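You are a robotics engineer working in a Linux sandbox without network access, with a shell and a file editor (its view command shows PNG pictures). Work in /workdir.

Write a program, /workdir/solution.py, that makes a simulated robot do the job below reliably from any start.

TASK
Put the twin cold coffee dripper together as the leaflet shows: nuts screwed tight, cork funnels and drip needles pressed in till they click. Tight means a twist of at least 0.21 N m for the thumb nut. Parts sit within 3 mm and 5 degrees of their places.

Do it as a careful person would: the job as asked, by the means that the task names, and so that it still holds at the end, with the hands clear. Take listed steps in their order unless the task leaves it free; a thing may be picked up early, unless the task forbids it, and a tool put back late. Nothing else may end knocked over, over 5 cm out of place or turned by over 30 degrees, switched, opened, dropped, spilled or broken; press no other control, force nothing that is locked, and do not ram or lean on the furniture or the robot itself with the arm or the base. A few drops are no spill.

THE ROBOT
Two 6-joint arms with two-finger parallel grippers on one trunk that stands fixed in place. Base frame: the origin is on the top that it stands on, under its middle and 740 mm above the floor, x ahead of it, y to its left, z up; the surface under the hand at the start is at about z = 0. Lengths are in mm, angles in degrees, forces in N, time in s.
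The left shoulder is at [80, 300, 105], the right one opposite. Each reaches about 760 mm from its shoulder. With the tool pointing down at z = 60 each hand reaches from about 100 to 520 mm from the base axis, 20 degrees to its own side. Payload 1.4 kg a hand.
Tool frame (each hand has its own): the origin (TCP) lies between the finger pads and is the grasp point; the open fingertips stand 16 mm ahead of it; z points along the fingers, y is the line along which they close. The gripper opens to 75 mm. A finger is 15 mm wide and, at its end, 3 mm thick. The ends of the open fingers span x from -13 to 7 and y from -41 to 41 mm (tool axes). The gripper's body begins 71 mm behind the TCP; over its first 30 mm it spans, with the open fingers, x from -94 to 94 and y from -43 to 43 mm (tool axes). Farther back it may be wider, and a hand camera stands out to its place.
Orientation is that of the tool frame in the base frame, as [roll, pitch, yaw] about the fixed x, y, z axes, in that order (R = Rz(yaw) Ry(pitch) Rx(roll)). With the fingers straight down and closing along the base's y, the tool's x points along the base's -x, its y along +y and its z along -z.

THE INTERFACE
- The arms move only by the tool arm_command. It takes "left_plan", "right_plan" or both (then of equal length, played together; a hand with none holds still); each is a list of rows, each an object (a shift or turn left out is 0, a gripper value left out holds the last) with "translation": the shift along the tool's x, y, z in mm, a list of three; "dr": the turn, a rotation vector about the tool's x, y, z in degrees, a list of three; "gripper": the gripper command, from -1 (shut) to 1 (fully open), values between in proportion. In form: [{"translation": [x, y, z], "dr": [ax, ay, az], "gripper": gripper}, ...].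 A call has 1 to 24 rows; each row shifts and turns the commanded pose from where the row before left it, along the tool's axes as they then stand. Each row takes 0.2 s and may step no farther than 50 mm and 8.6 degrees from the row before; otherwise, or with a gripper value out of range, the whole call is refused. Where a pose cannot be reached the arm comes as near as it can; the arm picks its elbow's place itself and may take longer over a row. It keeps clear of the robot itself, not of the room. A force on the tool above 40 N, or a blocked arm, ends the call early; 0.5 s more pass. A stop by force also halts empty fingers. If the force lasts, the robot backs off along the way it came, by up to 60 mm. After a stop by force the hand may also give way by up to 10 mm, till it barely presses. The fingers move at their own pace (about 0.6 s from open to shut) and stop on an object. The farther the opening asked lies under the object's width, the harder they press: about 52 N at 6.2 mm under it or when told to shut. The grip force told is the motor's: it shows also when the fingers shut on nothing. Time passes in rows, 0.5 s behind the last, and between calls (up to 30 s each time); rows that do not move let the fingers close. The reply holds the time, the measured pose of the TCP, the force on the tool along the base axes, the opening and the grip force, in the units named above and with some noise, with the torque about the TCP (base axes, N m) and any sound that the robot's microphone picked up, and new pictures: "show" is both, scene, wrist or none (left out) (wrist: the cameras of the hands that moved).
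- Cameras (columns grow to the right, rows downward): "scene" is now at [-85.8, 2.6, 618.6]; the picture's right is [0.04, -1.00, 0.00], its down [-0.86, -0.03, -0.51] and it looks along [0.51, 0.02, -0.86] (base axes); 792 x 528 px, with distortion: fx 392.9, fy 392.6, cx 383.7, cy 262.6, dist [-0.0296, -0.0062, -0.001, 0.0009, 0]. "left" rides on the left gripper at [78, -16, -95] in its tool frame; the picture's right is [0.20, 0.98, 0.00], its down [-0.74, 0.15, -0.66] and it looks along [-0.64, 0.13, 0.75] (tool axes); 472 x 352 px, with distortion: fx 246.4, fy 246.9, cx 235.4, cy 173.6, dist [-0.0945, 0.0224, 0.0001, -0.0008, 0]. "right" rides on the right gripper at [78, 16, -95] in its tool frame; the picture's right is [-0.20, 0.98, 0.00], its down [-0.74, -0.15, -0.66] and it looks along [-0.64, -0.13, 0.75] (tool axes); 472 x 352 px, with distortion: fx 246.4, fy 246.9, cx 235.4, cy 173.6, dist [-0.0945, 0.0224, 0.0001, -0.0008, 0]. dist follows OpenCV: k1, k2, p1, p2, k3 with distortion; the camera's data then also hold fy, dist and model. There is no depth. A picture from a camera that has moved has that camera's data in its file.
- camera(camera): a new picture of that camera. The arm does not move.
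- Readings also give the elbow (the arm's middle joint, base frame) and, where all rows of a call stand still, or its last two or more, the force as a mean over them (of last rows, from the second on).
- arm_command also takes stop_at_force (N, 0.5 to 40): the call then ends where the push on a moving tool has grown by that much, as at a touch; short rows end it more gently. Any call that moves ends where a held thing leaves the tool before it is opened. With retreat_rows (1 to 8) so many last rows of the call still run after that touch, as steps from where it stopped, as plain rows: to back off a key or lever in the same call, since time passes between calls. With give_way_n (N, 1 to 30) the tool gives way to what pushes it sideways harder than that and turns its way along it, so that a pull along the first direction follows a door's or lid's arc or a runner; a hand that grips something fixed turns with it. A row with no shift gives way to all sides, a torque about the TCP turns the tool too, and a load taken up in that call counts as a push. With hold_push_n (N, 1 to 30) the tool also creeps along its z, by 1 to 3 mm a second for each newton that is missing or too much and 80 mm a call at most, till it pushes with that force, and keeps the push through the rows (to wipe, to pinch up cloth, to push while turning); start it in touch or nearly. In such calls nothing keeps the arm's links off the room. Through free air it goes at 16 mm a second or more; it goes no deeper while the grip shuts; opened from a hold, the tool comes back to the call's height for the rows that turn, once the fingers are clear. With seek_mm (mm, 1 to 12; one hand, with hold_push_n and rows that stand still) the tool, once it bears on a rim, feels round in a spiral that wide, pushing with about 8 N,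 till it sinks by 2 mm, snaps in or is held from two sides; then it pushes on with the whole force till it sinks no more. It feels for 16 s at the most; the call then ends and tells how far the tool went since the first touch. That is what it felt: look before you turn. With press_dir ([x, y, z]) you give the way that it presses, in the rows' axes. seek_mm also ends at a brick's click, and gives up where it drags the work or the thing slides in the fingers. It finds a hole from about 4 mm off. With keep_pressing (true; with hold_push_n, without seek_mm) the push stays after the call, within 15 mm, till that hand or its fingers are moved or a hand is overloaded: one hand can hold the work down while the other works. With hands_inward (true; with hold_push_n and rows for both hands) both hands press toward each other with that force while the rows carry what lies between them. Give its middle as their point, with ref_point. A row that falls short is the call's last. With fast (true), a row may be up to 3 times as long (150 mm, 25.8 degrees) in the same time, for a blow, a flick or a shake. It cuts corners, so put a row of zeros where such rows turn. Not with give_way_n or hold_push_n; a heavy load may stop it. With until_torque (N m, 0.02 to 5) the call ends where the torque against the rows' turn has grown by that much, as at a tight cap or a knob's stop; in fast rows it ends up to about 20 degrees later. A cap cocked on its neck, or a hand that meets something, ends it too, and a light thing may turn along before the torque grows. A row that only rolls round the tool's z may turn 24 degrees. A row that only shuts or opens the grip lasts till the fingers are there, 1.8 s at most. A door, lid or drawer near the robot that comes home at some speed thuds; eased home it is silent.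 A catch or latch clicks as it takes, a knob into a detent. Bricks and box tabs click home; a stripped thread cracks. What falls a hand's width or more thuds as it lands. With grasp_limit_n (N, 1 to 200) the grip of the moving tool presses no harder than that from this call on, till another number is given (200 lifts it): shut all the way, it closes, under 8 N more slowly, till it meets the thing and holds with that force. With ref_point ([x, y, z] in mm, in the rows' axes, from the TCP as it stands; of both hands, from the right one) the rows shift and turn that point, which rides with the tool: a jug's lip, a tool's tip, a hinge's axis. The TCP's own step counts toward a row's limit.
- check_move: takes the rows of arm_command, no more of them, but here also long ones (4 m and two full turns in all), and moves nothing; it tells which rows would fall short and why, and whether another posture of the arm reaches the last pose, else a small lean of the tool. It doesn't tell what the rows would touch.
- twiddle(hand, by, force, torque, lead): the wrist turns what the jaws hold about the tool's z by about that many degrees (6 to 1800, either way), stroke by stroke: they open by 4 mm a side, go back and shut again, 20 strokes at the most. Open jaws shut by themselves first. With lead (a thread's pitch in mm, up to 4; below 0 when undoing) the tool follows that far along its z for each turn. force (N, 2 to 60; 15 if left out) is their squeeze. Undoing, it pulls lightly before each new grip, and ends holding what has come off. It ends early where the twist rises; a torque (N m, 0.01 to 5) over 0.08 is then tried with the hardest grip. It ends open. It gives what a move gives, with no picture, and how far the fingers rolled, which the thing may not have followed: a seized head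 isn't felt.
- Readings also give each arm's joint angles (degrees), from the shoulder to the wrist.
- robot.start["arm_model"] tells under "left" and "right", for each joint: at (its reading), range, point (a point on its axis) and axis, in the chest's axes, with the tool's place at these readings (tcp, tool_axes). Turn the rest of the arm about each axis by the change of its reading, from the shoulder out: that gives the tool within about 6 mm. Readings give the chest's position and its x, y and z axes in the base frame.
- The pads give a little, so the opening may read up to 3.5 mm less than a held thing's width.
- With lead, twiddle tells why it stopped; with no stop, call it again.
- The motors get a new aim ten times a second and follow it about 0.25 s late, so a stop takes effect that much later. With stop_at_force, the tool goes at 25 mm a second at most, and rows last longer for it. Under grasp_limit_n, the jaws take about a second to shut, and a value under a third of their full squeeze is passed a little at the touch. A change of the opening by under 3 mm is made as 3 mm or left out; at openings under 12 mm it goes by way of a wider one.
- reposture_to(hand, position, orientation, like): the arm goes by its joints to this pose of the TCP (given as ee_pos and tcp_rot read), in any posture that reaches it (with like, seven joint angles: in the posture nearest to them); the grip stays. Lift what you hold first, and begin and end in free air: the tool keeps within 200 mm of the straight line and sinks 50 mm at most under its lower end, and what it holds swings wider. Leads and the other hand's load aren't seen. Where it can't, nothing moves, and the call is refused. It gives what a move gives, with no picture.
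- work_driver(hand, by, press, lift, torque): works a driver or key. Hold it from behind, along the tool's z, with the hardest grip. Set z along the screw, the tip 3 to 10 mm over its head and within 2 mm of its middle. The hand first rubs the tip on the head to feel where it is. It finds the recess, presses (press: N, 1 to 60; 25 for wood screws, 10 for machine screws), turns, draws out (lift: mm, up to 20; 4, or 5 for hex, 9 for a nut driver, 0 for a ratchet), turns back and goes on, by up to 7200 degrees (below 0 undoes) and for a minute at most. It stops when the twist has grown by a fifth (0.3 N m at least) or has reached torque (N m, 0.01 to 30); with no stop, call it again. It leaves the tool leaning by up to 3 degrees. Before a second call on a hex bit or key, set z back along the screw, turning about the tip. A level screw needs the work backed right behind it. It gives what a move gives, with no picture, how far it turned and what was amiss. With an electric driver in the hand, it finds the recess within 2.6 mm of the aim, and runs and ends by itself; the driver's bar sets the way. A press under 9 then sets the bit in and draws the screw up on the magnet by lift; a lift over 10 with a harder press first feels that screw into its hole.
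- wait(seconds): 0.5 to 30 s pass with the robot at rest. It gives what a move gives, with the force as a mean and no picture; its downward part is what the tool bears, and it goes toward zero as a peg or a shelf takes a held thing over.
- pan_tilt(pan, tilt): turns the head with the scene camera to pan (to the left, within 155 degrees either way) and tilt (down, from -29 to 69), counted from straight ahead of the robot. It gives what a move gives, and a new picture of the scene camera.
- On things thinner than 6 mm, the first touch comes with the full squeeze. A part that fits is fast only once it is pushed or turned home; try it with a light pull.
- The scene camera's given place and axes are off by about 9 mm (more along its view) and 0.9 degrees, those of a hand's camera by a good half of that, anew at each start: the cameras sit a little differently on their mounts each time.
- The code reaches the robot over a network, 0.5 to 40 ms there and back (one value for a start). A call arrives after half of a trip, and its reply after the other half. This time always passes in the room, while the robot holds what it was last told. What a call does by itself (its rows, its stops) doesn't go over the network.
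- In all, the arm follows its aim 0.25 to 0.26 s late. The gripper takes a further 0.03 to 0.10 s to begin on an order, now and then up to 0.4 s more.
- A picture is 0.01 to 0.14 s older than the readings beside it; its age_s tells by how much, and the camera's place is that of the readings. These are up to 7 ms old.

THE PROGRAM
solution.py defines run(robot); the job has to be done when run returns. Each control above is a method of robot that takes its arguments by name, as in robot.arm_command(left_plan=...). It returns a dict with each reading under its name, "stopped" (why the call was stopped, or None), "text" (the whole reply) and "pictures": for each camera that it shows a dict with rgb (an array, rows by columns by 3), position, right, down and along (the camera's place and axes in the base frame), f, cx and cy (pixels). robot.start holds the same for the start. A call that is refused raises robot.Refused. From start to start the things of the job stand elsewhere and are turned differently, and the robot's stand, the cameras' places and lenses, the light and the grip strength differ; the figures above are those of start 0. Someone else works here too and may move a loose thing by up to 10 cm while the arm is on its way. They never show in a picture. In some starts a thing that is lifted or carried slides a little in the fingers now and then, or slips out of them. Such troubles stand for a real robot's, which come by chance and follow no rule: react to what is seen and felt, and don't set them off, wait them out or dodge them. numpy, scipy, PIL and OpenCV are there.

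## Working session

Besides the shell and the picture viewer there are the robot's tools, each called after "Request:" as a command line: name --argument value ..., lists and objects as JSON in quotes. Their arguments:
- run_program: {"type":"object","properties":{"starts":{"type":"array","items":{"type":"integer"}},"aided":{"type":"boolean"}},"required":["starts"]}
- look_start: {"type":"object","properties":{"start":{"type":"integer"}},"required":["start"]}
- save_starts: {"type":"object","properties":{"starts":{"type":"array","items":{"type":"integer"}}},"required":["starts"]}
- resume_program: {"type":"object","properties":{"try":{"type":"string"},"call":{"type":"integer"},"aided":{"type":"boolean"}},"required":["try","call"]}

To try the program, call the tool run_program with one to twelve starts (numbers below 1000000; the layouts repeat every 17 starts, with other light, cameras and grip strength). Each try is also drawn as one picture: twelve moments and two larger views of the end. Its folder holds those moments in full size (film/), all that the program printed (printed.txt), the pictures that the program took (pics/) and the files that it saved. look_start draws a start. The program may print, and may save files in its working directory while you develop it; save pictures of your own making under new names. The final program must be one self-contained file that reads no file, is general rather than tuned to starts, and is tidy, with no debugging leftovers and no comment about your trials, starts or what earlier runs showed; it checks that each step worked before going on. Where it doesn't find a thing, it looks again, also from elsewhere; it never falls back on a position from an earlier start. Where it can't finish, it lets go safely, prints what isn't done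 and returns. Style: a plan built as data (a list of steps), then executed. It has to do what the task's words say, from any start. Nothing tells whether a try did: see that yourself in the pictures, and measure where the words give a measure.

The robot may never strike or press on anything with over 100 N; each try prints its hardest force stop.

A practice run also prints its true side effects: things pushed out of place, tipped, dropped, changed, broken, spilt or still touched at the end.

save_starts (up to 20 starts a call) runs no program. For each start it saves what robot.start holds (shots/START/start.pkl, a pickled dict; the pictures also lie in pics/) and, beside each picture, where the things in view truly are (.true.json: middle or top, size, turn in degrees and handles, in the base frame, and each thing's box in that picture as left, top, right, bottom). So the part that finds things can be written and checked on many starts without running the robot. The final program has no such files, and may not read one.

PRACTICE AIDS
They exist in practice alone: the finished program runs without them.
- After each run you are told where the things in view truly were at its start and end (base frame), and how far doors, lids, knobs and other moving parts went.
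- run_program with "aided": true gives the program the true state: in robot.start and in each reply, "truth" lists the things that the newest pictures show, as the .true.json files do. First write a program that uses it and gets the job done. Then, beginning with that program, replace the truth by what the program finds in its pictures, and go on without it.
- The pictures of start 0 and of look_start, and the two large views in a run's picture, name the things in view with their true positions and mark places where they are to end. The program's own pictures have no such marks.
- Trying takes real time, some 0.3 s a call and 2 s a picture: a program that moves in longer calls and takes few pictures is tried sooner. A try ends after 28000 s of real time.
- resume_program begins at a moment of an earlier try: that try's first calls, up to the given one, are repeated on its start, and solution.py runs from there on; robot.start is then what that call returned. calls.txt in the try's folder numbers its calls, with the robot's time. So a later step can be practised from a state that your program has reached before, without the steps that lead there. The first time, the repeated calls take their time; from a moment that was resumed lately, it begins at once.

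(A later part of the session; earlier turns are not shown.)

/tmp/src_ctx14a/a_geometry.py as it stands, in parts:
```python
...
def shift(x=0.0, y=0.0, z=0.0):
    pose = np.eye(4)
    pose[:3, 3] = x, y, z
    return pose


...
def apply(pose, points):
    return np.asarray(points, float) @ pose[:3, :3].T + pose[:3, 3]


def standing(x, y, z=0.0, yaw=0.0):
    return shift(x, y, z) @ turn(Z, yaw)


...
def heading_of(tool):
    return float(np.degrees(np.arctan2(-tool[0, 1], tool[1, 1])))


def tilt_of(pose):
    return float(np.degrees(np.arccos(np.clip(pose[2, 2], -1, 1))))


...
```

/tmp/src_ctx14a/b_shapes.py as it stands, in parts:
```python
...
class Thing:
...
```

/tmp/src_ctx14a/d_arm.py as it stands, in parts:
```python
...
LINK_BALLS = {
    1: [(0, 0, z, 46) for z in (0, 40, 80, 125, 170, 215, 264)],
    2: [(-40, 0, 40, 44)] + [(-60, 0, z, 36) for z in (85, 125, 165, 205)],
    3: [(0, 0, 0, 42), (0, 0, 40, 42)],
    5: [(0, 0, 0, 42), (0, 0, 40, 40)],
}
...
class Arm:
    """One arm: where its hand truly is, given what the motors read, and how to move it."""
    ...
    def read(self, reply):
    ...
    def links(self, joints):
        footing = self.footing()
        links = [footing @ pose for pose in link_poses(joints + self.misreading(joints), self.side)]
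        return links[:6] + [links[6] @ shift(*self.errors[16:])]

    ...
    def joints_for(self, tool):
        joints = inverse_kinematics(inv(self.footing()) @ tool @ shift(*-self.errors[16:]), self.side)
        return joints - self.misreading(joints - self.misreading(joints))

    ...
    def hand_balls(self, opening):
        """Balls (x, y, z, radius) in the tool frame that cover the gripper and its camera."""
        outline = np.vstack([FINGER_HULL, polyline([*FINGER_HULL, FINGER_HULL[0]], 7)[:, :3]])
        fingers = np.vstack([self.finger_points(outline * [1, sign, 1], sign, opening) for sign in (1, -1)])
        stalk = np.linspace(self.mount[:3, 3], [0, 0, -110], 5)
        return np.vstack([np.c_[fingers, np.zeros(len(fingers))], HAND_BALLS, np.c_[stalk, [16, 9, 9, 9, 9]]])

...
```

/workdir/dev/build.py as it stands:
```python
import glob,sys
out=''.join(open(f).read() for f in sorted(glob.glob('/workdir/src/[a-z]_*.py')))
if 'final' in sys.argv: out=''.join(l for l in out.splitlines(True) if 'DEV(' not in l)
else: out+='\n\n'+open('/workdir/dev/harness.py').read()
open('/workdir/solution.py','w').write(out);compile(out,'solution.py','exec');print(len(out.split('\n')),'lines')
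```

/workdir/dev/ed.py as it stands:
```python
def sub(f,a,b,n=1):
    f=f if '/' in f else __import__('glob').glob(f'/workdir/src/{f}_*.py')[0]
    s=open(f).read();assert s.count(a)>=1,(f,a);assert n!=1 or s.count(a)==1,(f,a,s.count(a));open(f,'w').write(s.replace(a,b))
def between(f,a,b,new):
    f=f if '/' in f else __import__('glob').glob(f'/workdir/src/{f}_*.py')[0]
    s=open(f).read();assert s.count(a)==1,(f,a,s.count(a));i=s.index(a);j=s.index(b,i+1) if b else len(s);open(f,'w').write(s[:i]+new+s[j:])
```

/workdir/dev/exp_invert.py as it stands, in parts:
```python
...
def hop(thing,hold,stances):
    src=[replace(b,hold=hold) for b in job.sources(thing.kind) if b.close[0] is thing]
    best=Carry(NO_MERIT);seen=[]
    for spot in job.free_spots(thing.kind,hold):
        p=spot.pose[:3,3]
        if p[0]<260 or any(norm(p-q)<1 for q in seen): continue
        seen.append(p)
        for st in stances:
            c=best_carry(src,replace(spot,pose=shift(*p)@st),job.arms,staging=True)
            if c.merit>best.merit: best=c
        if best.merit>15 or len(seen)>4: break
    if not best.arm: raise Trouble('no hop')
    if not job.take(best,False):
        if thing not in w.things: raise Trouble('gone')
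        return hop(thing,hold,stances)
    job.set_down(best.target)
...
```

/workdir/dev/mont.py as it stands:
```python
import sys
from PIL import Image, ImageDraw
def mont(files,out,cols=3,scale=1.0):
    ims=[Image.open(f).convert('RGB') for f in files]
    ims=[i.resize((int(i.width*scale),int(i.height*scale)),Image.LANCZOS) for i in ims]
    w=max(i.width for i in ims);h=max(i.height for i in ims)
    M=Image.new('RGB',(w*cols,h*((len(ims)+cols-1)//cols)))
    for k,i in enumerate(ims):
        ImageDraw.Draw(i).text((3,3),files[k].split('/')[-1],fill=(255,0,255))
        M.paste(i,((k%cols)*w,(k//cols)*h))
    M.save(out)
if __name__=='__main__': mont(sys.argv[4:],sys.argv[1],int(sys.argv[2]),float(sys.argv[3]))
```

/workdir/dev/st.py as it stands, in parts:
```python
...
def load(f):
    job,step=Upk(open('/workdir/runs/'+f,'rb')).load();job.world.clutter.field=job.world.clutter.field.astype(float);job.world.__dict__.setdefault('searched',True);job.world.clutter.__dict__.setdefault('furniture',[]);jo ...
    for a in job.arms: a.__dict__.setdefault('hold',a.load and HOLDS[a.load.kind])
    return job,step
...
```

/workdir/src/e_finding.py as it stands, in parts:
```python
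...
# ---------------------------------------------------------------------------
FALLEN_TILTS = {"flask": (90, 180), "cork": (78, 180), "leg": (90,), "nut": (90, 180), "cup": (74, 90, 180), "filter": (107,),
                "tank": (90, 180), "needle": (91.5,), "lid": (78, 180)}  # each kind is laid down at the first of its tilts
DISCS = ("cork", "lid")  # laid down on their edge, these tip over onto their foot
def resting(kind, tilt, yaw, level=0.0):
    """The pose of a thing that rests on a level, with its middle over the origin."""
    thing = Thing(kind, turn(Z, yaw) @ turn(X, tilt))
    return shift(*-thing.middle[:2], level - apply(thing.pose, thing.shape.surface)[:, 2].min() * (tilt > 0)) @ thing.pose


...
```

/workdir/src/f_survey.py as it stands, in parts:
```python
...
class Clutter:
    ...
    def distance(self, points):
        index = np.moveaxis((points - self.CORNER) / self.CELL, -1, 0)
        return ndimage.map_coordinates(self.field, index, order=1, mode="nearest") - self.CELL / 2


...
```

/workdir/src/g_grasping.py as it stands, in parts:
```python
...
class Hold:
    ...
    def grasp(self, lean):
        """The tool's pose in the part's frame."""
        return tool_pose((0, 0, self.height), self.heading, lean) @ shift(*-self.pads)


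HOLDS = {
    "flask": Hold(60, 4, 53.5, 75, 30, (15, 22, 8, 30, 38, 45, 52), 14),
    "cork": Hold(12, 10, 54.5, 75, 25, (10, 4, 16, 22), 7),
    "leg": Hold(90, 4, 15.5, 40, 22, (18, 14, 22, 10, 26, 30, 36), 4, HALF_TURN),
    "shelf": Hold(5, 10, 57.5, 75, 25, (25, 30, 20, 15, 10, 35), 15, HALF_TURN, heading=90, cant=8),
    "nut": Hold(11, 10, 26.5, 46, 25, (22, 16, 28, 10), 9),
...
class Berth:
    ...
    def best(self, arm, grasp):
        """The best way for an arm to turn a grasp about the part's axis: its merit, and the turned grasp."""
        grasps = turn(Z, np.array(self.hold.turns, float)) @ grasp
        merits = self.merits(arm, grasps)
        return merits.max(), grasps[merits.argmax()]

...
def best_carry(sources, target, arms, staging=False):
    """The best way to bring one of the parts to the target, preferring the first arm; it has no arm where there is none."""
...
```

```bash
cd /workdir; python3 dev/mont.py /tmp/m.png 2 0.8 runs/056_start59/v013_approach.jpg runs/056_start59/v014_look.jpg runs/056_start62/v008_approach.jpg runs/056_start62/v009_look.jpg; grep "thing \|errors" runs/056_start59/log.txt | cut -c1-160; sed -n '/NOTE invert cork/,/#42/p' runs/056_start59/log.txt | cut -c1-170
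```

```text
   thing base [375.11  67.63  -0.  ] -0.1
   thing shelf [249.83  67.71  12.  ] -0.1
   thing leg rack [496.15  67.45   0.  ] 0.0
   thing leg [495.23 117.47   4.  ] 0.0
   thing leg [495.06  17.41   4.  ] -0.3
   thing needle rack [ 234.65 -147.74   -0.  ] 0.0
   thing needle [ 234.6  -119.79    8.  ] -0.1
   thing needle [ 234.25 -175.55    8.  ] -0.1
   thing tank [345.02 346.27   0.  ] 0.0
   thing tank [ 77.01 -98.87   0.  ] 0.0
   thing cork [180.53 415.55  -0.  ] -0.0
   thing cork [ 492.59 -247.84    0.  ] -0.0
   thing filter [ 629.66 -211.17   -0.  ] 0.0
   thing filter [582.15 446.86  -0.  ] 0.0
   thing lid [ 450.13 -150.37    0.  ] -0.0
   thing lid [612.06 351.55   0.  ] -0.0
   thing flask [ 323.68 -178.71   -0.  ] 0.0
   thing flask [499.59 332.57  -0.  ] 0.0
   thing cup [483.39 217.51   0.  ] 0.0
   thing nut [176.3   65.72   0.  ] 0.0
   thing nut [ 70.6  129.11   0.  ] 0.0
   thing cup [163.26  -0.52  -0.  ] -0.0
   errors left [-0.27  0.15  0.05 -2.88 -2.13  1.01 -4.31 -4.92  1.56  0.08 -0.87 -0.17  0.01  0.   -0.09 -0.2  -0.31 -0.22 -0.19]
   errors right [-0.27  0.04  0.02 -0.21 -0.22  2.22  4.87 -3.32  0.08 -0.34 -0.62 -0.17 -0.02  0.    0.02 -0.12  0.84  1.08 -0.35]
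NOTE invert cork
take cork [180.53 415.55  -0.  ] left 33.21 46.0 -50.0 to [285.53 425.53  30.03] 102.0
route 4 [-14.97 -15.63 129.34  82.7  -28.34  20.94]
  #41 arm_command left t=143.5 real=6.7 rows=24 F=[1.5, -0.5, 0.3] w=74.5 
  #42 arm_command left t=148.4 real=6.4 rows=22 F=[1.5, -1.7, 1.3] w=74.5 
```

View /tmp/m.png

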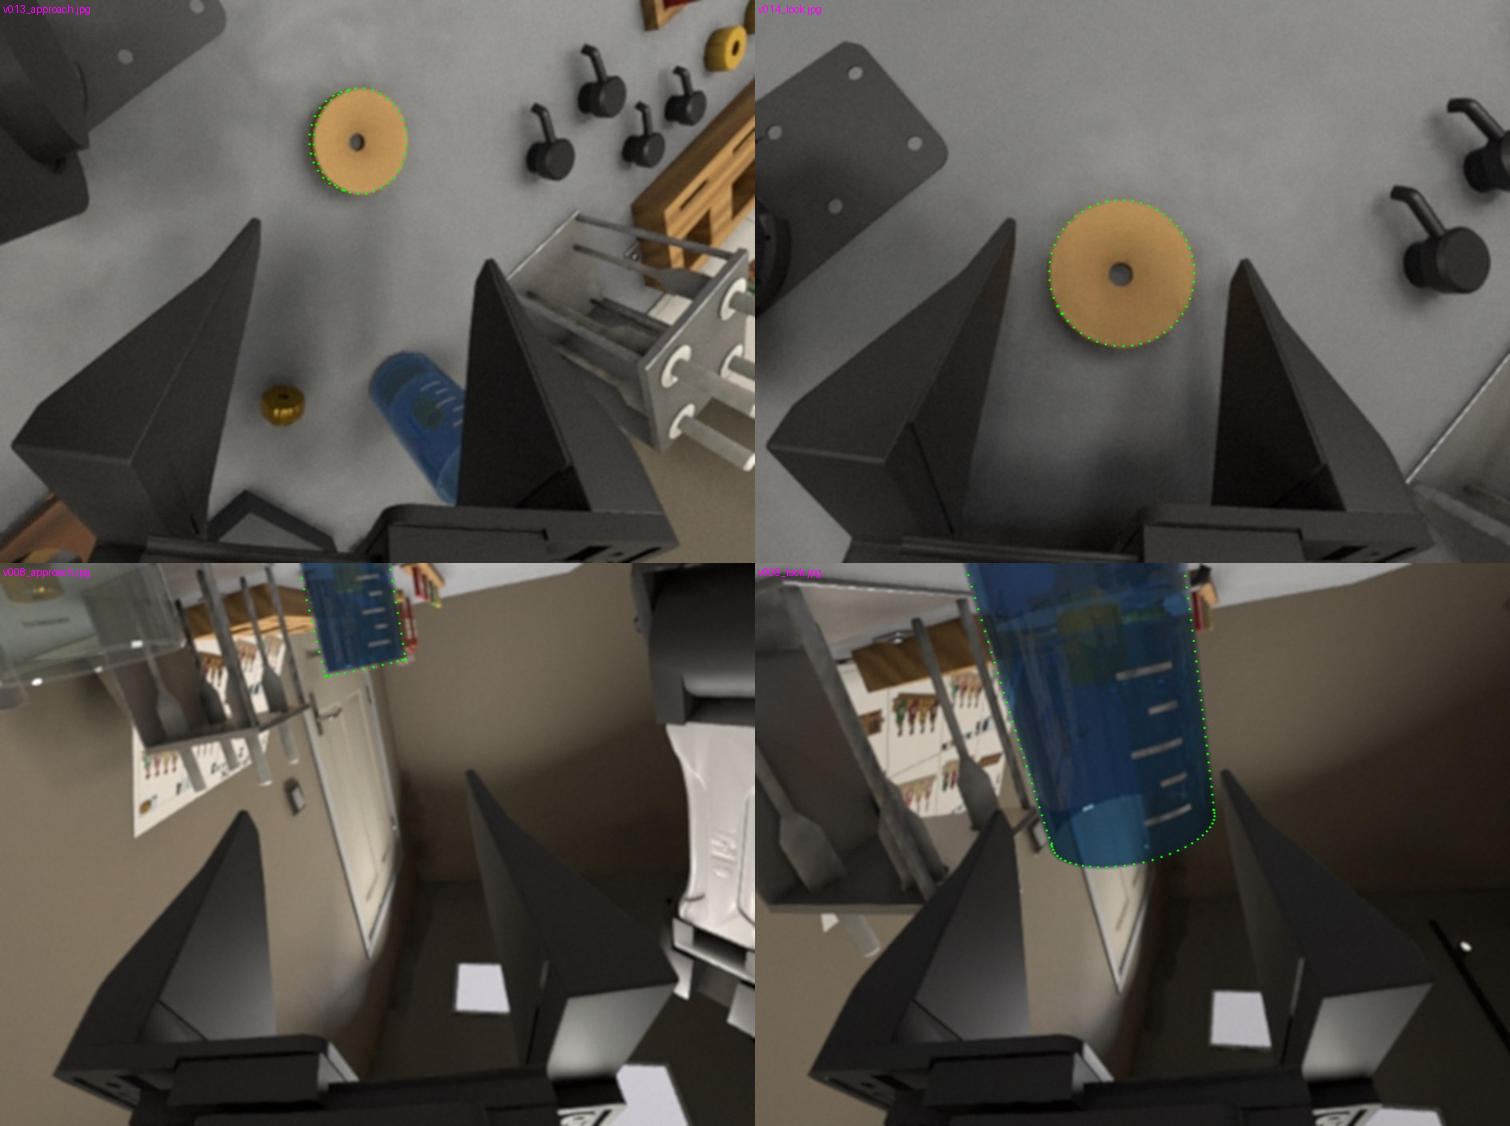

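```bash
cd /workdir; export OMP_NUM_THREADS=1 OPENBLAS_NUM_THREADS=1; cat > /tmp/g.py <<'E'
exec(open('/workdir/dev/st.py').read())
class R: start=pickle.load(open(sorted(glob.glob('/workdir/shots/*/start.pkl'))[0],'rb'))
arm=Arm(R,'left');arm.errors=np.array([-0.27,0.15,0.05,-2.88,-2.13,1.01,-4.31,-4.92,1.56,0.08,-0.87,-0.17,0.01,0.,-0.09,-0.2,-0.31,-0.22,-0.19])
tank=Thing('tank',standing(345.02,346.27));h=HOLDS['cork']
for lean in (46,-46):
  for hd in (-50,130):
    tool=standing(181.8,417.3,-1,hd)@h.grasp(lean);j=arm.joints_for(tool);print(lean,hd,heading_of(tool),j)
    if np.isnan(j).any(): continue
    L=arm.links(j)
    for link,balls in list(LINK_BALLS.items())+[(6,arm.hand_balls(75))]:
        b=np.array(balls,float);P=apply(L[link],b[:,:3]);d=tank.distance(P)-b[:,3];print('  ',link,d.min().round(1),P[d.argmin()],b[d.argmin()])
E
python3 /tmp/g.py; sed -n 80,138p src/a*
```

```text
46 -50 -50.0 [ 71.9    2.89 134.72  73.52  39.41 129.88]
   1 213.0 [ 60.45 313.9  106.77] [ 0.  0.  0. 46.]
   2 258.0 [120.67 500.06 258.62] [-60.   0. 205.  36.]
   3 222.8 [124.07 507.35 193.68] [ 0.  0. 40. 42.]
   5 177.5 [137.87 469.99 135.9 ] [ 0.  0. 40. 40.]
   6 129.8 [217.11 438.23  14.3 ] [-8.5 40.5 12.5  0. ]
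46 130 130.0 [  14.47   -0.24  137.96   70.27  -38.42 -126.13]
   1 202.1 [ 73.5  299.78 106.95] [ 0.  0.  0. 46.]
   2 143.6 [247.63 343.65 260.51] [-60.   0. 205.  36.]
   3 74.0 [257.86 346.04 194.64] [ 0.  0. 40. 42.]
   5 58.4 [244.22 342.56 163.69] [ 0.  0.  0. 42.]
   6 25.7 [278.25 327.49  27.  ] [ 77.85 -16.15 -95.2   16.  ]
-46 -50 -50.0 [  1.19  19.16 134.37  63.27 -31.77  39.41]
   1 193.3 [ 99.87 295.45 182.69] [ 0.  0. 80. 46.]
   2 75.3 [304.8  298.13 200.65] [-60.   0. 205.  36.]
   3 10.4 [300.86 298.16 131.44] [ 0.  0. 40. 42.]
   5 10.1 [282.24 297.95 102.99] [ 0.  0.  0. 42.]
   6 18.8 [277.52 343.67  21.32] [-76.  26. -82.  21.]
-46 130 130.0 [ 84.02  21.46 130.09  66.55  32.95 -37.72]
   1 217.0 [ 56.33 314.81 106.71] [ 0.  0.  0. 46.]
   2 292.0 [ 82.62 560.6  198.77] [-60.   0. 205.  36.]
   3 268.0 [ 83.14 556.19 130.76] [ 0.  0. 40. 42.]
   5 229.7 [ 99.86 514.61  75.2 ] [ 0.  0. 40. 40.]
   6 127.1 [218.96 436.03  11.52] [  5.5 -40.5  16.5   0. ]
def tool_pose(point, heading, lean):
    """Fingers pointing down, leaning towards the heading, and closing level across it."""
    return shift(*point) @ turn(Z, heading) @ turn(Y, 180.0 - lean)


# ---------------------------------------------------------------------------
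# Arm kinematics, in terms of what the motors read
# ---------------------------------------------------------------------------
SIDES = {"left": 1, "right": -1}
JOINT_RANGE = np.array([[-148, 148], [-88, 118], [22, 175], [-88, 88], [-88, 88], [-118, 118]], float)
JOINT_STIFFNESS = np.radians([80e3, 80e3, 80e3, 10e3, 10e3, 10e3])  # N mm per degree
JOINT_AXES = (Z, Y, Y, Y, X, Z)
LINKS = [shift(60, 0, 0), shift(20, 0, 105.1), shift(0, 0, 264), shift(-60, 0, 245), shift(0, 0, 74), shift()]
WRIST_TO_TCP = shift(44, 0, 166.3)
ARM_SPACING = 300.0


def link_poses(joints, side):
    """Poses of the six links and of the tool; joints may be a stack."""
    pose, poses = shift(y=side * ARM_SPACING), []
    for k, (link, axis) in enumerate(zip(LINKS, JOINT_AXES)):
        pose = pose @ link @ turn(axis, joints[..., k])
        poses.append(pose)
    return poses + [pose @ WRIST_TO_TCP]


def inverse_kinematics(tool, side, slack=0.0):
    """Joint angles for a tool pose or a stack of them; NaN where the arm is too short by more than the slack."""
    wrist = (tool @ inv(WRIST_TO_TCP))[..., :3, 3] - [LINKS[0][0, 3], side * ARM_SPACING, 0]
    waist = np.degrees(np.arctan2(wrist[..., 1], wrist[..., 0]))
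    rest = turn(Z, -waist) @ tool
    pitch = np.arctan2(rest[..., 0, 2], rest[..., 2, 2]) % (2 * np.pi)
    out = np.hypot(wrist[..., 0], wrist[..., 1]) - LINKS[1][0, 3] - LINKS[4][2, 3] * np.sin(pitch)
    high = wrist[..., 2] - LINKS[1][2, 3] - LINKS[4][2, 3] * np.cos(pitch)
    upper, fore = LINKS[2][2, 3], norm(LINKS[3][:3, 3])
    cosine = (out ** 2 + high ** 2 - upper ** 2 - fore ** 2) / (2 * upper * fore)
    bend = np.arccos(np.where(np.abs(cosine) <= 1 + slack, np.clip(cosine, -1, 1), np.nan))
    shoulder = np.arctan2(out, high) - np.arctan2(fore * np.sin(bend), upper + fore * np.cos(bend))
    elbow = bend - np.arctan2(LINKS[3][0, 3], LINKS[3][2, 3])
    swing = -np.arcsin(np.clip(rest[..., 1, 2], -1, 1))
    roll = np.arctan2(rest[..., 1, 0], rest[..., 1, 1])
    return np.degrees(np.stack([np.radians(waist), shoulder, elbow, pitch - shoulder - elbow, swing, roll], -1))


def joint_margin(joints):
    """Degrees left to the nearest joint limit; below zero where there is no solution or the wrist is over the arm's foot."""
    margin = np.minimum(joints - JOINT_RANGE[:, 0], JOINT_RANGE[:, 1] - joints).min(-1)
    upper, fore, hand = np.moveaxis(np.radians(np.cumsum(joints[..., 1:4], -1)), -1, 0)
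    wrist_out = 20 + 264 * np.sin(upper) + 245 * np.sin(fore) - 60 * np.cos(fore) + 74 * np.sin(hand)
    return np.nan_to_num(np.minimum(margin, (wrist_out - 45) / 3), nan=-99.0)


def weight_torques(joints):
    """Rough torques (N m) that the arm's own weight puts on its joints."""
    upper, fore, hand = np.moveaxis(np.radians(np.cumsum(joints[..., 1:4], -1)), -1, 0)
    swing = np.radians(joints[..., 4])
    wrist = (0.95 + 0.49 * np.cos(swing)) * np.sin(hand)
    elbow = wrist + 4.66 * np.sin(fore) - 1.39 * np.cos(fore)
    return np.stack([0 * wrist, elbow + 8.16 * np.sin(upper), elbow, wrist, 0.49 * np.sin(swing) * np.cos(hand), 0 * wrist], -1)
```

```bash
cd /workdir; python3 - <<'E'
exec(open('/workdir/dev/ed.py').read())
sub('e','"cork": (78, 180)','"cork": (85, 180)');sub('e','"lid": (78, 180)','"lid": (85, 180)')
s=open('/workdir/dev/exp_invert.py').read()
s=s.replace("""            if c.merit>best.merit: best=c
""","""            if c.merit>best.merit and tilt_of(st)<170:
                ih=HOLDS['inverted '+thing.kind];lying=replace(c.target,hold=ih,mates=None)
                c=replace(c,merit=min(c.merit,best_carry([lying],replace(c.target,hold=ih,pose=shift(*p)@resting(thing.kind,180,0)),job.arms,staging=True).merit))
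            if c.merit>best.merit: best=c
""").replace("or len(seen)>4","or len(seen)>7")
open('/workdir/dev/exp_invert.py','w').write(s)
E
echo "{'exp':'exp_invert.py','kinds':['flask','nut','flask','cup','flask','nut'],'count':2}" > dev/conf.txt; python3 dev/build.py
```

```text
2590 lines
```

Request:
run_program --starts '[57,58,59,60,61,62,63,64]' --aided true

```text
start 57: the program ran to its end; ended at 317 s after 113 calls; force stops 0; side effects: none; picture: runs/057_start57/film.png
truly, at the start (base frame, mm): dripper shelf middle [245.0, -230.0, 17.0], turned -90.0 degrees; dripper leg middle [490.0, -180.0, 76.0], turned -90.0 degrees; coffee flask middle [292.0, 150.0, 36.0], turned -19.0 degrees; grounds cup middle [287.0, 54.0, 34.0], turned 3.0 degrees; mesh filter middle [122.0, -179.0, 30.0], turned -45.0 degrees; water tank middle [461.0, 97.0, 48.0], turned 34.0 degrees; tank lid middle [436.0, -18.0, 8.0], turned 61.0 degrees; dripper leg middle [490.0, -280.0, 76.0], turned -90.0 degrees; coffee flask middle [103.0, -520.0, 36.0], turned 21.0 degrees; grounds cup middle [463.0, -528.0, 34.0], turned 37.0 degrees; mesh filter middle [488.0, -447.0, 30.0], turned 82.0 degrees; water tank middle [633.0, -538.0, 48.0], turned -132.0 degrees; tank lid middle [487.0, -371.0, 8.0], turned 97.0 degrees; cork funnel middle [145.0, 115.0, 8.0], turned -126.0 degrees; thumb nut middle [157.0, -28.0, 8.0], turned 179.0 degrees; drip needle middle [230.0, -417.0, 52.0], turned 90.0 degrees
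truly, at the end (base frame, mm): dripper shelf middle [245.0, -230.0, 17.0], turned -90.0 degrees; dripper leg middle [490.0, -180.0, 76.0], turned -90.0 degrees; coffee flask middle [184.0, -572.0, 36.0], turned -148.0 degrees; grounds cup middle [287.0, 54.0, 34.0], turned 3.0 degrees; mesh filter middle [122.0, -179.0, 30.0], turned -45.0 degrees; water tank middle [461.0, 97.0, 48.0], turned 34.0 degrees; tank lid middle [436.0, -18.0, 8.0], turned 61.0 degrees; dripper leg middle [489.0, -344.0, 25.0], turned 90.0 degrees; coffee flask middle [103.0, -520.0, 36.0], turned 21.0 degrees; grounds cup middle [463.0, -528.0, 34.0], turned 37.0 degrees; mesh filter middle [488.0, -447.0, 30.0], turned 82.0 degrees; water tank middle [633.0, -538.0, 48.0], turned -132.0 degrees; tank lid middle [487.0, -371.0, 8.0], turned 97.0 degrees; cork funnel middle [145.0, 115.0, 8.0], turned -126.0 degrees; thumb nut middle [157.0, -28.0, 8.0], turned 179.0 degrees; drip needle middle [230.0, -417.0, 52.0], turned 90.0 degrees

start 58: the program ran to its end; ended at 182 s after 52 calls; force stops 1, the hardest at 40 N; side effects: none; picture: runs/057_start58/film.png
truly, at the start (base frame, mm): dripper shelf middle [245.0, 170.0, 17.0], turned -90.0 degrees; dripper leg middle [490.0, 220.0, 76.0], turned -90.0 degrees; coffee flask middle [111.0, 459.0, 36.0], turned 148.0 degrees; grounds cup middle [402.0, 452.0, 34.0], turned -92.0 degrees; mesh filter middle [487.0, 507.0, 30.0], turned 83.0 degrees; water tank middle [610.0, 484.0, 48.0], turned 108.0 degrees; tank lid middle [248.0, 519.0, 8.0], turned -70.0 degrees; dripper leg middle [490.0, 120.0, 76.0], turned -90.0 degrees; coffee flask middle [310.0, -138.0, 36.0], turned 141.0 degrees; grounds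 cup middle [160.0, -147.0, 34.0], turned 167.0 degrees; mesh filter middle [467.0, -51.0, 30.0], turned 96.0 degrees; water tank middle [540.0, -157.0, 48.0], turned 34.0 degrees; tank lid middle [475.0, 33.0, 8.0], turned 93.0 degrees; cork funnel middle [363.0, 374.0, 8.0], turned 101.0 degrees; thumb nut middle [157.0, 307.0, 8.0], turned 148.0 degrees; drip needle middle [230.0, -17.0, 52.0], turned 90.0 degrees
truly, at the end (base frame, mm): dripper shelf middle [245.0, 170.0, 17.0], turned -90.0 degrees; dripper leg middle [490.0, 220.0, 76.0], turned -90.0 degrees; coffee flask middle [111.0, 459.0, 36.0], turned 148.0 degrees; grounds cup middle [402.0, 452.0, 34.0], turned -92.0 degrees; mesh filter middle [487.0, 507.0, 30.0], turned 83.0 degrees; water tank middle [610.0, 484.0, 48.0], turned 108.0 degrees; tank lid middle [248.0, 519.0, 8.0], turned -70.0 degrees; dripper leg middle [490.0, 120.0, 76.0], turned -90.0 degrees; coffee flask middle [362.0, -44.0, 27.0], turned -44.0 degrees; grounds cup middle [160.0, -147.0, 34.0], turned 167.0 degrees; mesh filter middle [467.0, -51.0, 30.0], turned 96.0 degrees; water tank middle [540.0, -157.0, 48.0], turned 34.0 degrees; tank lid middle [475.0, 33.0, 8.0], turned 93.0 degrees; cork funnel middle [363.0, 374.0, 8.0], turned 101.0 degrees; thumb nut middle [157.0, 307.0, 8.0], turned 148.0 degrees; drip needle middle [230.0, -17.0, 52.0], turned 90.0 degrees

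start 59: the program ran to its end; ended at 215 s after 69 calls; force stops 0; side effects: none; picture: runs/057_start59/film.png
truly, at the start (base frame, mm): dripper shelf middle [245.0, 70.0, 17.0], turned -90.0 degrees; dripper leg middle [490.0, 120.0, 76.0], turned -90.0 degrees; coffee flask middle [494.0, 335.0, 36.0], turned -150.0 degrees; grounds cup middle [478.0, 220.0, 34.0], turned -31.0 degrees; water tank middle [340.0, 349.0, 48.0], turned -116.0 degrees; tank lid middle [607.0, 354.0, 8.0], turned -65.0 degrees; dripper leg middle [490.0, 20.0, 76.0], turned -90.0 degrees; coffee flask middle [320.0, -175.0, 36.0], turned -175.0 degrees; grounds cup middle [159.0, 2.0, 34.0], turned -91.0 degrees; mesh filter middle [625.0, -208.0, 30.0], turned 83.0 degrees; water tank middle [73.0, -97.0, 48.0], turned 117.0 degrees; tank lid middle [445.0, -148.0, 8.0], turned 92.0 degrees; thumb nut middle [66.0, 131.0, 8.0], turned -29.0 degrees; drip needle middle [230.0, -117.0, 52.0], turned 90.0 degrees; cork funnel middle [488.0, -245.0, 8.0], turned 125.0 degrees; thumb nut middle [172.0, 68.0, 8.0], turned -61.0 degrees
truly, at the end (base frame, mm): dripper shelf middle [245.0, 70.0, 17.0], turned -90.0 degrees; dripper leg middle [490.0, 120.0, 76.0], turned -90.0 degrees; coffee flask middle [494.0, 335.0, 36.0], turned -150.0 degrees; grounds cup middle [478.0, 220.0, 34.0], turned -31.0 degrees; mesh filter middle [577.0, 449.0, 30.0], turned 148.0 degrees; water tank middle [340.0, 349.0, 48.0], turned -116.0 degrees; tank lid middle [607.0, 354.0, 8.0], turned -65.0 degrees; dripper leg middle [490.0, 20.0, 76.0], turned -90.0 degrees; coffee flask middle [337.0, -161.0, 36.0], turned -151.0 degrees; grounds cup middle [159.0, 2.0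, 34.0], turned -91.0 degrees; mesh filter middle [625.0, -208.0, 30.0], turned 83.0 degrees; water tank middle [73.0, -97.0, 48.0], turned 117.0 degrees; tank lid middle [445.0, -148.0, 8.0], turned 92.0 degrees; cork funnel middle [176.0, 418.0, 8.0], turned -92.0 degrees; thumb nut middle [66.0, 131.0, 8.0], turned -29.0 degrees; drip needle middle [230.0, -117.0, 52.0], turned 90.0 degrees

start 60: the program ran to its end; ended at 164 s after 45 calls; force stops 0; side effects: none; picture: runs/057_start60/film.png
truly, at the start (base frame, mm): dripper shelf middle [245.0, 270.0, 17.0], turned -90.0 degrees; dripper leg middle [490.0, 320.0, 76.0], turned -90.0 degrees; coffee flask middle [485.0, 500.0, 36.0], turned -78.0 degrees; grounds cup middle [130.0, 560.0, 34.0], turned 94.0 degrees; mesh filter middle [490.0, 402.0, 30.0], turned 72.0 degrees; water tank middle [337.0, 571.0, 48.0], turned -70.0 degrees; tank lid middle [628.0, 606.0, 8.0], turned -56.0 degrees; dripper leg middle [490.0, 220.0, 76.0], turned -90.0 degrees; coffee flask middle [313.0, 47.0, 36.0], turned 12.0 degrees; grounds cup middle [587.0, 3.0, 34.0], turned -97.0 degrees; mesh filter middle [472.0, 146.0, 30.0], turned 153.0 degrees; water tank middle [494.0, -27.0, 48.0], turned -59.0 degrees; tank lid middle [464.0, 66.0, 8.0], turned 7.0 degrees; cork funnel middle [325.0, 473.0, 8.0], turned 128.0 degrees; thumb nut middle [218.0, 483.0, 8.0], turned -111.0 degrees; drip needle middle [230.0, 83.0, 52.0], turned 90.0 degrees
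truly, at the end (base frame, mm): dripper shelf middle [245.0, 270.0, 17.0], turned -90.0 degrees; dripper leg middle [490.0, 320.0, 76.0], turned -90.0 degrees; coffee flask middle [485.0, 500.0, 36.0], turned -78.0 degrees; grounds cup middle [130.0, 560.0, 34.0], turned 94.0 degrees; mesh filter middle [490.0, 402.0, 30.0], turned 72.0 degrees; water tank middle [337.0, 571.0, 48.0], turned -70.0 degrees; tank lid middle [628.0, 606.0, 8.0], turned -56.0 degrees; dripper leg middle [490.0, 220.0, 76.0], turned -90.0 degrees; coffee flask middle [390.0, 23.0, 36.0], turned 61.0 degrees; grounds cup middle [587.0, 3.0, 34.0], turned -97.0 degrees; mesh filter middle [472.0, 146.0, 30.0], turned 153.0 degrees; water tank middle [494.0, -27.0, 48.0], turned -59.0 degrees; tank lid middle [464.0, 66.0, 8.0], turned 7.0 degrees; cork funnel middle [325.0, 473.0, 8.0], turned 128.0 degrees; thumb nut middle [218.0, 483.0, 8.0], turned -111.0 degrees; drip needle middle [230.0, 83.0, 52.0], turned 90.0 degrees

start 61: the program ran to its end; ended at 182 s after 45 calls; force stops 0; side effects: none; picture: runs/057_start61/film.png
truly, at the start (base frame, mm): dripper shelf middle [245.0, 20.0, 17.0], turned -90.0 degrees; dripper leg middle [490.0, 70.0, 76.0], turned -90.0 degrees; coffee flask middle [260.0, 315.0, 36.0], turned -119.0 degrees; grounds cup middle [348.0, 271.0, 34.0], turned -67.0 degrees; mesh filter middle [131.0, 164.0, 30.0], turned -144.0 degrees; water tank middle [609.0, 327.0, 48.0], turned -33.0 degrees; tank lid middle [491.0, 266.0, 8.0], turned 89.0 degrees; dripper leg middle [490.0, -30.0, 76.0], turned -90.0 degrees; coffee flask middle [292.0, -273.0, 36.0], turned 155.0 degrees; grounds cup middle [382.0, -276.0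, 34.0], turned 5.0 degrees; mesh filter middle [165.0, -211.0, 30.0], turned -17.0 degrees; water tank middle [498.0, -263.0, 48.0], turned 155.0 degrees; tank lid middle [639.0, -257.0, 8.0], turned -95.0 degrees; cork funnel middle [151.0, -7.0, 8.0], turned 86.0 degrees; thumb nut middle [186.0, 318.0, 8.0], turned -141.0 degrees; drip needle middle [230.0, -167.0, 52.0], turned 90.0 degrees
truly, at the end (base frame, mm): dripper shelf middle [245.0, 20.0, 17.0], turned -90.0 degrees; dripper leg middle [490.0, 70.0, 76.0], turned -90.0 degrees; coffee flask middle [260.0, 315.0, 36.0], turned -119.0 degrees; grounds cup middle [348.0, 271.0, 34.0], turned -67.0 degrees; mesh filter middle [131.0, 164.0, 30.0], turned -144.0 degrees; water tank middle [609.0, 327.0, 48.0], turned -33.0 degrees; tank lid middle [491.0, 266.0, 8.0], turned 89.0 degrees; dripper leg middle [490.0, -30.0, 76.0], turned -90.0 degrees; coffee flask middle [292.0, -273.0, 36.0], turned 155.0 degrees; grounds cup middle [382.0, -276.0, 34.0], turned 5.0 degrees; mesh filter middle [165.0, -211.0, 30.0], turned -17.0 degrees; water tank middle [498.0, -263.0, 48.0], turned 155.0 degrees; tank lid middle [639.0, -257.0, 8.0], turned -95.0 degrees; cork funnel middle [151.0, -7.0, 8.0], turned 86.0 degrees; thumb nut middle [186.0, 318.0, 8.0], turned -141.0 degrees; drip needle middle [230.0, -167.0, 52.0], turned 90.0 degrees

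start 62: the program ran to its end; ended at 350 s after 121 calls; force stops 0; side effects: none; picture: runs/057_start62/film.png
truly, at the start (base frame, mm): dripper shelf middle [245.0, -30.0, 17.0], turned -90.0 degrees; dripper leg middle [490.0, 20.0, 76.0], turned -90.0 degrees; coffee flask middle [279.0, 182.0, 36.0], turned 114.0 degrees; grounds cup middle [477.0, 263.0, 34.0], turned -100.0 degrees; mesh filter middle [117.0, 0.0, 30.0], turned -94.0 degrees; water tank middle [248.0, 361.0, 48.0], turned -39.0 degrees; tank lid middle [479.0, 155.0, 8.0], turned 102.0 degrees; dripper leg middle [490.0, -80.0, 76.0], turned -90.0 degrees; coffee flask middle [463.0, -242.0, 36.0], turned -105.0 degrees; grounds cup middle [49.0, -126.0, 34.0], turned -123.0 degrees; mesh filter middle [157.0, -202.0, 30.0], turned 9.0 degrees; water tank middle [519.0, -340.0, 48.0], turned -102.0 degrees; tank lid middle [390.0, -329.0, 8.0], turned -72.0 degrees; cork funnel middle [117.0, 117.0, 8.0], turned -144.0 degrees; thumb nut middle [412.0, 285.0, 8.0], turned -70.0 degrees; drip needle middle [230.0, -217.0, 52.0], turned 90.0 degrees
truly, at the end (base frame, mm): dripper shelf middle [245.0, -30.0, 17.0], turned -90.0 degrees; dripper leg middle [490.0, 20.0, 76.0], turned -90.0 degrees; coffee flask middle [300.0, 232.0, 36.0], turned -42.0 degrees; grounds cup middle [477.0, 263.0, 34.0], turned -100.0 degrees; mesh filter middle [117.0, 0.0, 30.0], turned -94.0 degrees; water tank middle [248.0, 361.0, 48.0], turned -39.0 degrees; tank lid middle [479.0, 155.0, 8.0], turned 102.0 degrees; dripper leg middle [490.0, -80.0, 76.0], turned -90.0 degrees; coffee flask middle [463.0, -242.0, 36.0], turned -105.0 degrees; grounds cup middle [49.0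, -126.0, 34.0], turned -123.0 degrees; mesh filter middle [157.0, -202.0, 30.0], turned 9.0 degrees; water tank middle [519.0, -340.0, 48.0], turned -102.0 degrees; tank lid middle [390.0, -329.0, 8.0], turned -72.0 degrees; cork funnel middle [117.0, 117.0, 8.0], turned -144.0 degrees; thumb nut middle [412.0, 285.0, 8.0], turned -70.0 degrees; drip needle middle [230.0, -217.0, 52.0], turned 90.0 degrees

start 63: the program ran to its end; ended at 305 s after 112 calls; force stops 0; side effects: none; picture: runs/057_start63/film.png
truly, at the start (base frame, mm): dripper shelf middle [245.0, 70.0, 17.0], turned -90.0 degrees; dripper leg middle [490.0, 120.0, 76.0], turned -90.0 degrees; coffee flask middle [532.0, 351.0, 36.0], turned -130.0 degrees; grounds cup middle [207.0, 459.0, 34.0], turned -34.0 degrees; mesh filter middle [406.0, 339.0, 30.0], turned -125.0 degrees; water tank middle [568.0, 444.0, 48.0], turned -60.0 degrees; tank lid middle [481.0, 196.0, 8.0], turned -70.0 degrees; dripper leg middle [490.0, 20.0, 76.0], turned -90.0 degrees; coffee flask middle [400.0, -132.0, 36.0], turned 75.0 degrees; grounds cup middle [508.0, -236.0, 34.0], turned -15.0 degrees; mesh filter middle [106.0, -88.0, 30.0], turned -176.0 degrees; water tank middle [414.0, -224.0, 48.0], turned 160.0 degrees; tank lid middle [159.0, -193.0, 8.0], turned 148.0 degrees; cork funnel middle [161.0, 258.0, 8.0], turned -64.0 degrees; thumb nut middle [158.0, 170.0, 8.0], turned 134.0 degrees; drip needle middle [230.0, -117.0, 52.0], turned 90.0 degrees
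truly, at the end (base frame, mm): dripper shelf middle [245.0, 70.0, 17.0], turned -90.0 degrees; dripper leg middle [490.0, 120.0, 76.0], turned -90.0 degrees; coffee flask middle [532.0, 351.0, 36.0], turned -130.0 degrees; grounds cup middle [207.0, 459.0, 34.0], turned -34.0 degrees; mesh filter middle [406.0, 339.0, 30.0], turned -125.0 degrees; water tank middle [568.0, 444.0, 48.0], turned -60.0 degrees; tank lid middle [481.0, 196.0, 8.0], turned -70.0 degrees; dripper leg middle [490.0, 20.0, 76.0], turned -90.0 degrees; coffee flask middle [317.0, 293.0, 36.0], turned -165.0 degrees; grounds cup middle [508.0, -236.0, 34.0], turned -15.0 degrees; mesh filter middle [106.0, -88.0, 30.0], turned -176.0 degrees; water tank middle [414.0, -224.0, 48.0], turned 160.0 degrees; tank lid middle [159.0, -193.0, 8.0], turned 148.0 degrees; cork funnel middle [161.0, 258.0, 8.0], turned -64.0 degrees; thumb nut middle [158.0, 170.0, 8.0], turned 134.0 degrees; drip needle middle [230.0, -117.0, 52.0], turned 90.0 degrees

start 64: the program ran to its end; ended at 386 s after 135 calls; force stops 0; side effects: none; picture: runs/057_start64/film.png
truly, at the start (base frame, mm): dripper shelf middle [245.0, 270.0, 17.0], turned -90.0 degrees; dripper leg middle [490.0, 320.0, 76.0], turned -90.0 degrees; coffee flask middle [191.0, 646.0, 36.0], turned -82.0 degrees; grounds cup middle [421.0, 526.0, 34.0], turned -170.0 degrees; mesh filter middle [296.0, 523.0, 30.0], turned -8.0 degrees; water tank middle [513.0, 605.0, 48.0], turned -169.0 degrees; tank lid middle [480.0, 399.0, 8.0], turned 105.0 degrees; dripper leg middle [490.0, 220.0, 76.0], turned -90.0 degrees; coffee flask middle [100.0, 83.0, 36.0], turned -38.0 degrees; grounds cup middle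 [136.0, 177.0, 34.0], turned 80.0 degrees; mesh filter middle [385.0, 53.0, 30.0], turned -177.0 degrees; water tank middle [607.0, -58.0, 48.0], turned 0.0 degrees; tank lid middle [505.0, -26.0, 8.0], turned -97.0 degrees; cork funnel middle [78.0, 484.0, 8.0], turned 118.0 degrees; thumb nut middle [156.0, 384.0, 8.0], turned 158.0 degrees; drip needle middle [230.0, 83.0, 52.0], turned 90.0 degrees
truly, at the end (base frame, mm): dripper shelf middle [245.0, 270.0, 17.0], turned -90.0 degrees; dripper leg middle [490.0, 320.0, 76.0], turned -90.0 degrees; coffee flask middle [142.0, -59.0, 36.0], turned 68.0 degrees; grounds cup middle [352.0, -40.0, 27.0], turned 93.0 degrees; mesh filter middle [296.0, 519.0, 30.0], turned -7.0 degrees; water tank middle [513.0, 605.0, 48.0], turned -169.0 degrees; tank lid middle [480.0, 399.0, 8.0], turned 105.0 degrees; dripper leg middle [490.0, 220.0, 76.0], turned -90.0 degrees; coffee flask middle [100.0, 83.0, 36.0], turned -38.0 degrees; grounds cup middle [136.0, 177.0, 34.0], turned 80.0 degrees; mesh filter middle [385.0, 53.0, 30.0], turned -177.0 degrees; water tank middle [607.0, -58.0, 48.0], turned 0.0 degrees; tank lid middle [505.0, -26.0, 8.0], turned -97.0 degrees; thumb nut middle [156.0, 384.0, 8.0], turned 158.0 degrees; drip needle middle [230.0, 83.0, 52.0], turned 90.0 degrees; cork funnel middle [301.0, 65.0, 8.0], turned 108.0 degrees
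```

```bash
cd /workdir; for r in runs/057_*; do echo == $r; grep -E "NOTE|TROUBLE|Trouble|^lost|examined|^take |way up|CRASH|SLID" $r/log.txt | cut -c1-150; done
```

```text
== runs/057_start57
NOTE invert nut
TROUBLE Traceback (most recent call last):
<run_path>.Trouble: no hop
NOTE invert flask
take flask [287.05 160.08  -0.  ] right 35.37 60.0 50.0 to [314.54  25.46  27.  ] 90.0
take flask [297.75 165.69  -0.  ] right 33.08 65.0 50.0 to [314.54  25.46  27.  ] 90.0
take flask [313.63  26.81  27.  ] right 38.4 115.0 -45.0 to [ 380. -540.   72.] 180.0
lost flask [ 382.99 -538.95   72.  ]
take flask [ 375.78 -542.06    0.  ] right 51.87 38.0 -60.0 to [ 367.69 -169.49   19.  ] 0.0
way up 0.0 [34.2  0.4] [97.28  0.56]
take flask [ 373.59 -536.49   72.  ] right 5.68 115.0 -70.0 to [ 114.54 -625.46   27.  ] 90.0
take flask [ 376.99 -543.85   72.  ] right 5.68 115.0 -80.0 to [ 114.54 -625.46   27.  ] 90.0
way up 180.0 [37.77  0.26] [16.58  0.29]
take flask [ 114.38 -625.83   27.  ] right 39.85 45.0 -135.0 to [ 280. -540.    0.] 0.0
SLID [-1.99  0.16  8.1 ] 26.17
take flask [ 279.33 -541.03    0.  ] right 51.61 22.0 -69.56 to [ 367.69 -169.49   19.  ] 0.0
take flask [ 276.59 -551.15    0.  ] right 51.68 38.0 -79.56 to [ 367.69 -169.49   19.  ] 0.0
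way up 0.0 [86.35  0.47] [104.5   0.5]
NOTE result flask True [([184.0, -572.0, 36.0], 0), ([103.0, -520.0, 36.0], 0)]
== runs/057_start58
NOTE invert nut
TROUBLE Traceback (most recent call last):
<run_path>.Trouble: no hop
NOTE invert flask
take flask [ 305.85 -130.88    0.  ] left 35.76 60.0 50.0 to [334.54 -65.46  27.  ] 90.0
take flask [335.44 -65.42  27.  ] left 44.48 125.0 -135.0 to [ 420. -140.   72.] 180.0
TROUBLE e "solution.py", line 808, in command
    raise Trouble(f"the {self.name} arm was {reply['stopped']}")
<run_path>.Trouble: the left arm was stopped in row 4 (left hand): the force on the tool passed its limit at 40 N (the readings are from after the sto
== runs/057_start59
NOTE invert flask
take flask [ 323.72 -178.55   -0.  ] left 37.25 55.0 -70.0 to [305.46 254.54  27.  ] 90.0
take flask [ 314.37 -158.88   -0.  ] left 39.73 65.0 -90.0 to [254.54 305.46  27.  ] 90.0
SLID [  0.23 -16.79   5.15] 45.81
TROUBLE n.py", line 2168, in set_down
    raise Trouble(f"the {berth.kind} cannot be brought there as it is held")
<run_path>.Trouble: the flask cannot be brought there as it is held
NOTE invert nut
take nut [176.2   65.74   0.  ] left -27.21 50.0 -100.0 to [260.  352.   13.3] 90.0
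SLID [ 0.08 -1.3  -0.08] 16.27
take nut [259.92 351.69  13.3 ] left 38.26 135.0 -90.0 to [260. 280.  16.] 180.0
lost nut [259.92 351.69  13.3 ]
TROUBLE Traceback (most recent call last):
<run_path>.Trouble: gone
== runs/057_start60
NOTE invert flask
take flask [306.35  40.18   0.  ] left -20.46 60.0 -90.0 to [354.54 -65.46  27.  ] 90.0
SLID [-0.    4.46  3.3 ] 16.93
TROUBLE n.py", line 2168, in set_down
    raise Trouble(f"the {berth.kind} cannot be brought there as it is held")
<run_path>.Trouble: the flask cannot be brought there as it is held
NOTE invert nut
TROUBLE Traceback (most recent call last):
<run_path>.Trouble: no hop
== runs/057_start61
NOTE invert cup
TROUBLE Traceback (most recent call last):
<run_path>.Trouble: no hop
NOTE invert flask
take flask [ 291.87 -272.99   -0.  ] left 17.64 65.0 -100.0 to [394.54 194.54  27.  ] 90.0
take flask [ 294.83 -234.     -0.  ] left -12.13 55.0 -110.0 to [394.54 194.54  27.  ] 90.0
TROUBLE   File "<string>", line 17, in hop
    raise Trouble(f"the fingers did not close on the {berth.kind}")
<run_path>.Trouble: the fingers did not close on the flask
== runs/057_start62
NOTE invert nut
TROUBLE Traceback (most recent call last):
<run_path>.Trouble: no hop
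NOTE invert flask
take flask [282.19 189.52   0.  ] left 34.75 50.0 -130.0 to [ 380. -256.   27.] 90.0
take flask [ 383.36 -259.7    27.  ] right 40.85 115.0 -90.0 to [300. 240.  72.] 180.0
take flask [ 371.23 -260.19   27.  ] right 33.54 120.0 -91.08 to [300. 240.  72.] 180.0
NOTE believed upright
take flask [301.55 245.53   0.  ] left 55.76 15.0 -10.0 to [374.25  27.71  19.  ] 0.0
way up 0.0 [83.96  0.44] [182.01   0.82]
take flask [301.94 247.8   72.  ] left 11.62 120.0 10.0 to [220. 216.  27.] 90.0
way up 180.0 [60.94  0.35] [50.47  0.43]
take flask [221.6  212.89  27.  ] left 47.99 55.0 -90.0 to [340. 220.   0.] 0.0
take flask [346.7  216.51   0.  ] left 58.84 15.0 -19.65 to [374.25  27.71  19.  ] 0.0
way up 0.0 [98.13  0.58] [96.21  0.47]
NOTE result flask True [([300.0, 232.0, 36.0], 0), ([463.0, -242.0, 36.0], 0)]
== runs/057_start63
NOTE invert nut
TROUBLE Traceback (most recent call last):
<run_path>.Trouble: no hop
NOTE invert flask
take flask [ 403.88 -125.61   -0.  ] left 43.33 55.0 -40.0 to [345.46 274.54  27.  ] 90.0
take flask [350.7  274.61  27.  ] left 46.06 115.0 -45.0 to [ 460. -140.   72.] 180.0
NOTE believed upright
take flask [ 459.17 -142.13    0.  ] left 53.21 38.0 -50.0 to [374.41 126.73  19.  ] 0.0
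way up 0.0 [54.43  0.35] [117.9    0.62]
take flask [ 458.44 -142.13   72.  ] left -2.27 115.0 -20.0 to [104.  80.  27.] 90.0
way up 180.0 [31.34  0.33] [37.9   0.37]
TROUBLE the left arm fell short
take flask [166.21  55.22  27.  ] left 34.31 50.0 -45.0 to [320. 300.   0.] 0.0
take flask [319.83 300.6   -0.  ] left 58.81 15.0 -0.13 to [374.41 126.73  19.  ] 0.0
way up 0.0 [107.37   0.59] [90.45  0.4 ]
NOTE result flask True [([532.0, 351.0, 36.0], 0), ([317.0, 293.0, 36.0], 0)]
== runs/057_start64
NOTE invert flask
take flask [189.8  646.06   0.  ] left 35.21 65.0 80.0 to [224. -60.  27.] 90.0
take flask [184.94 653.84   0.  ] left 35.3 65.0 80.0 to [224. -60.  27.] 90.0
take flask [224.   -60.87  27.  ] left 32.89 115.0 180.0 to [400. -40.  72.] 180.0
lost flask [402.24 -43.83  72.  ]
take flask [398.8  -45.57   0.  ] left 52.39 15.0 -10.0 to [370.25 319.81  19.  ] 0.0
way up 0.0 [43.1   0.34] [112.28   0.54]
take flask [401.04 -45.87  72.  ] left 5.88 125.0 -50.0 to [154.54 625.46  27.  ] 90.0
take flask [403.14 -54.72  72.  ] left 5.88 125.0 -50.0 to [154.54 625.46  27.  ] 90.0
take flask [396.85 -46.66  72.  ] left 5.88 125.0 -50.0 to [154.54 625.46  27.  ] 90.0
way up 180.0 [74.31  0.43] [73.03  0.52]
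take flask [155.18 624.65  27.  ] left 23.06 65.0 -45.0 to [140. -60.   0.] 0.0
SLID [ 3.67  2.99 -8.79] 22.54
take flask [142.91 -69.89   0.  ] left 57.15 15.0 -120.05 to [370.25 319.81  19.  ] 0.0
way up 0.0 [76.73  0.57] [85.04  0.55]
NOTE result flask True [([142.0, -59.0, 36.0], 0), ([100.0, 83.0, 36.0], 0)]
NOTE invert cup
take cup [421.09 526.39  -0.  ] left 29.49 67.0 30.0 to [307.32 -40.    20.34] 74.0
take cup [412.88 523.76  -0.  ] left 29.49 67.0 30.0 to [307.32 -40.    20.34] 74.0
take cup [308.78 -39.31  20.34] left 16.3 117.0 -177.22 to [420. 520.  68.] 180.0
lost cup [308.78 -39.31  20.34]
TROUBLE Traceback (most recent call last):
<run_path>.Trouble: gone
```

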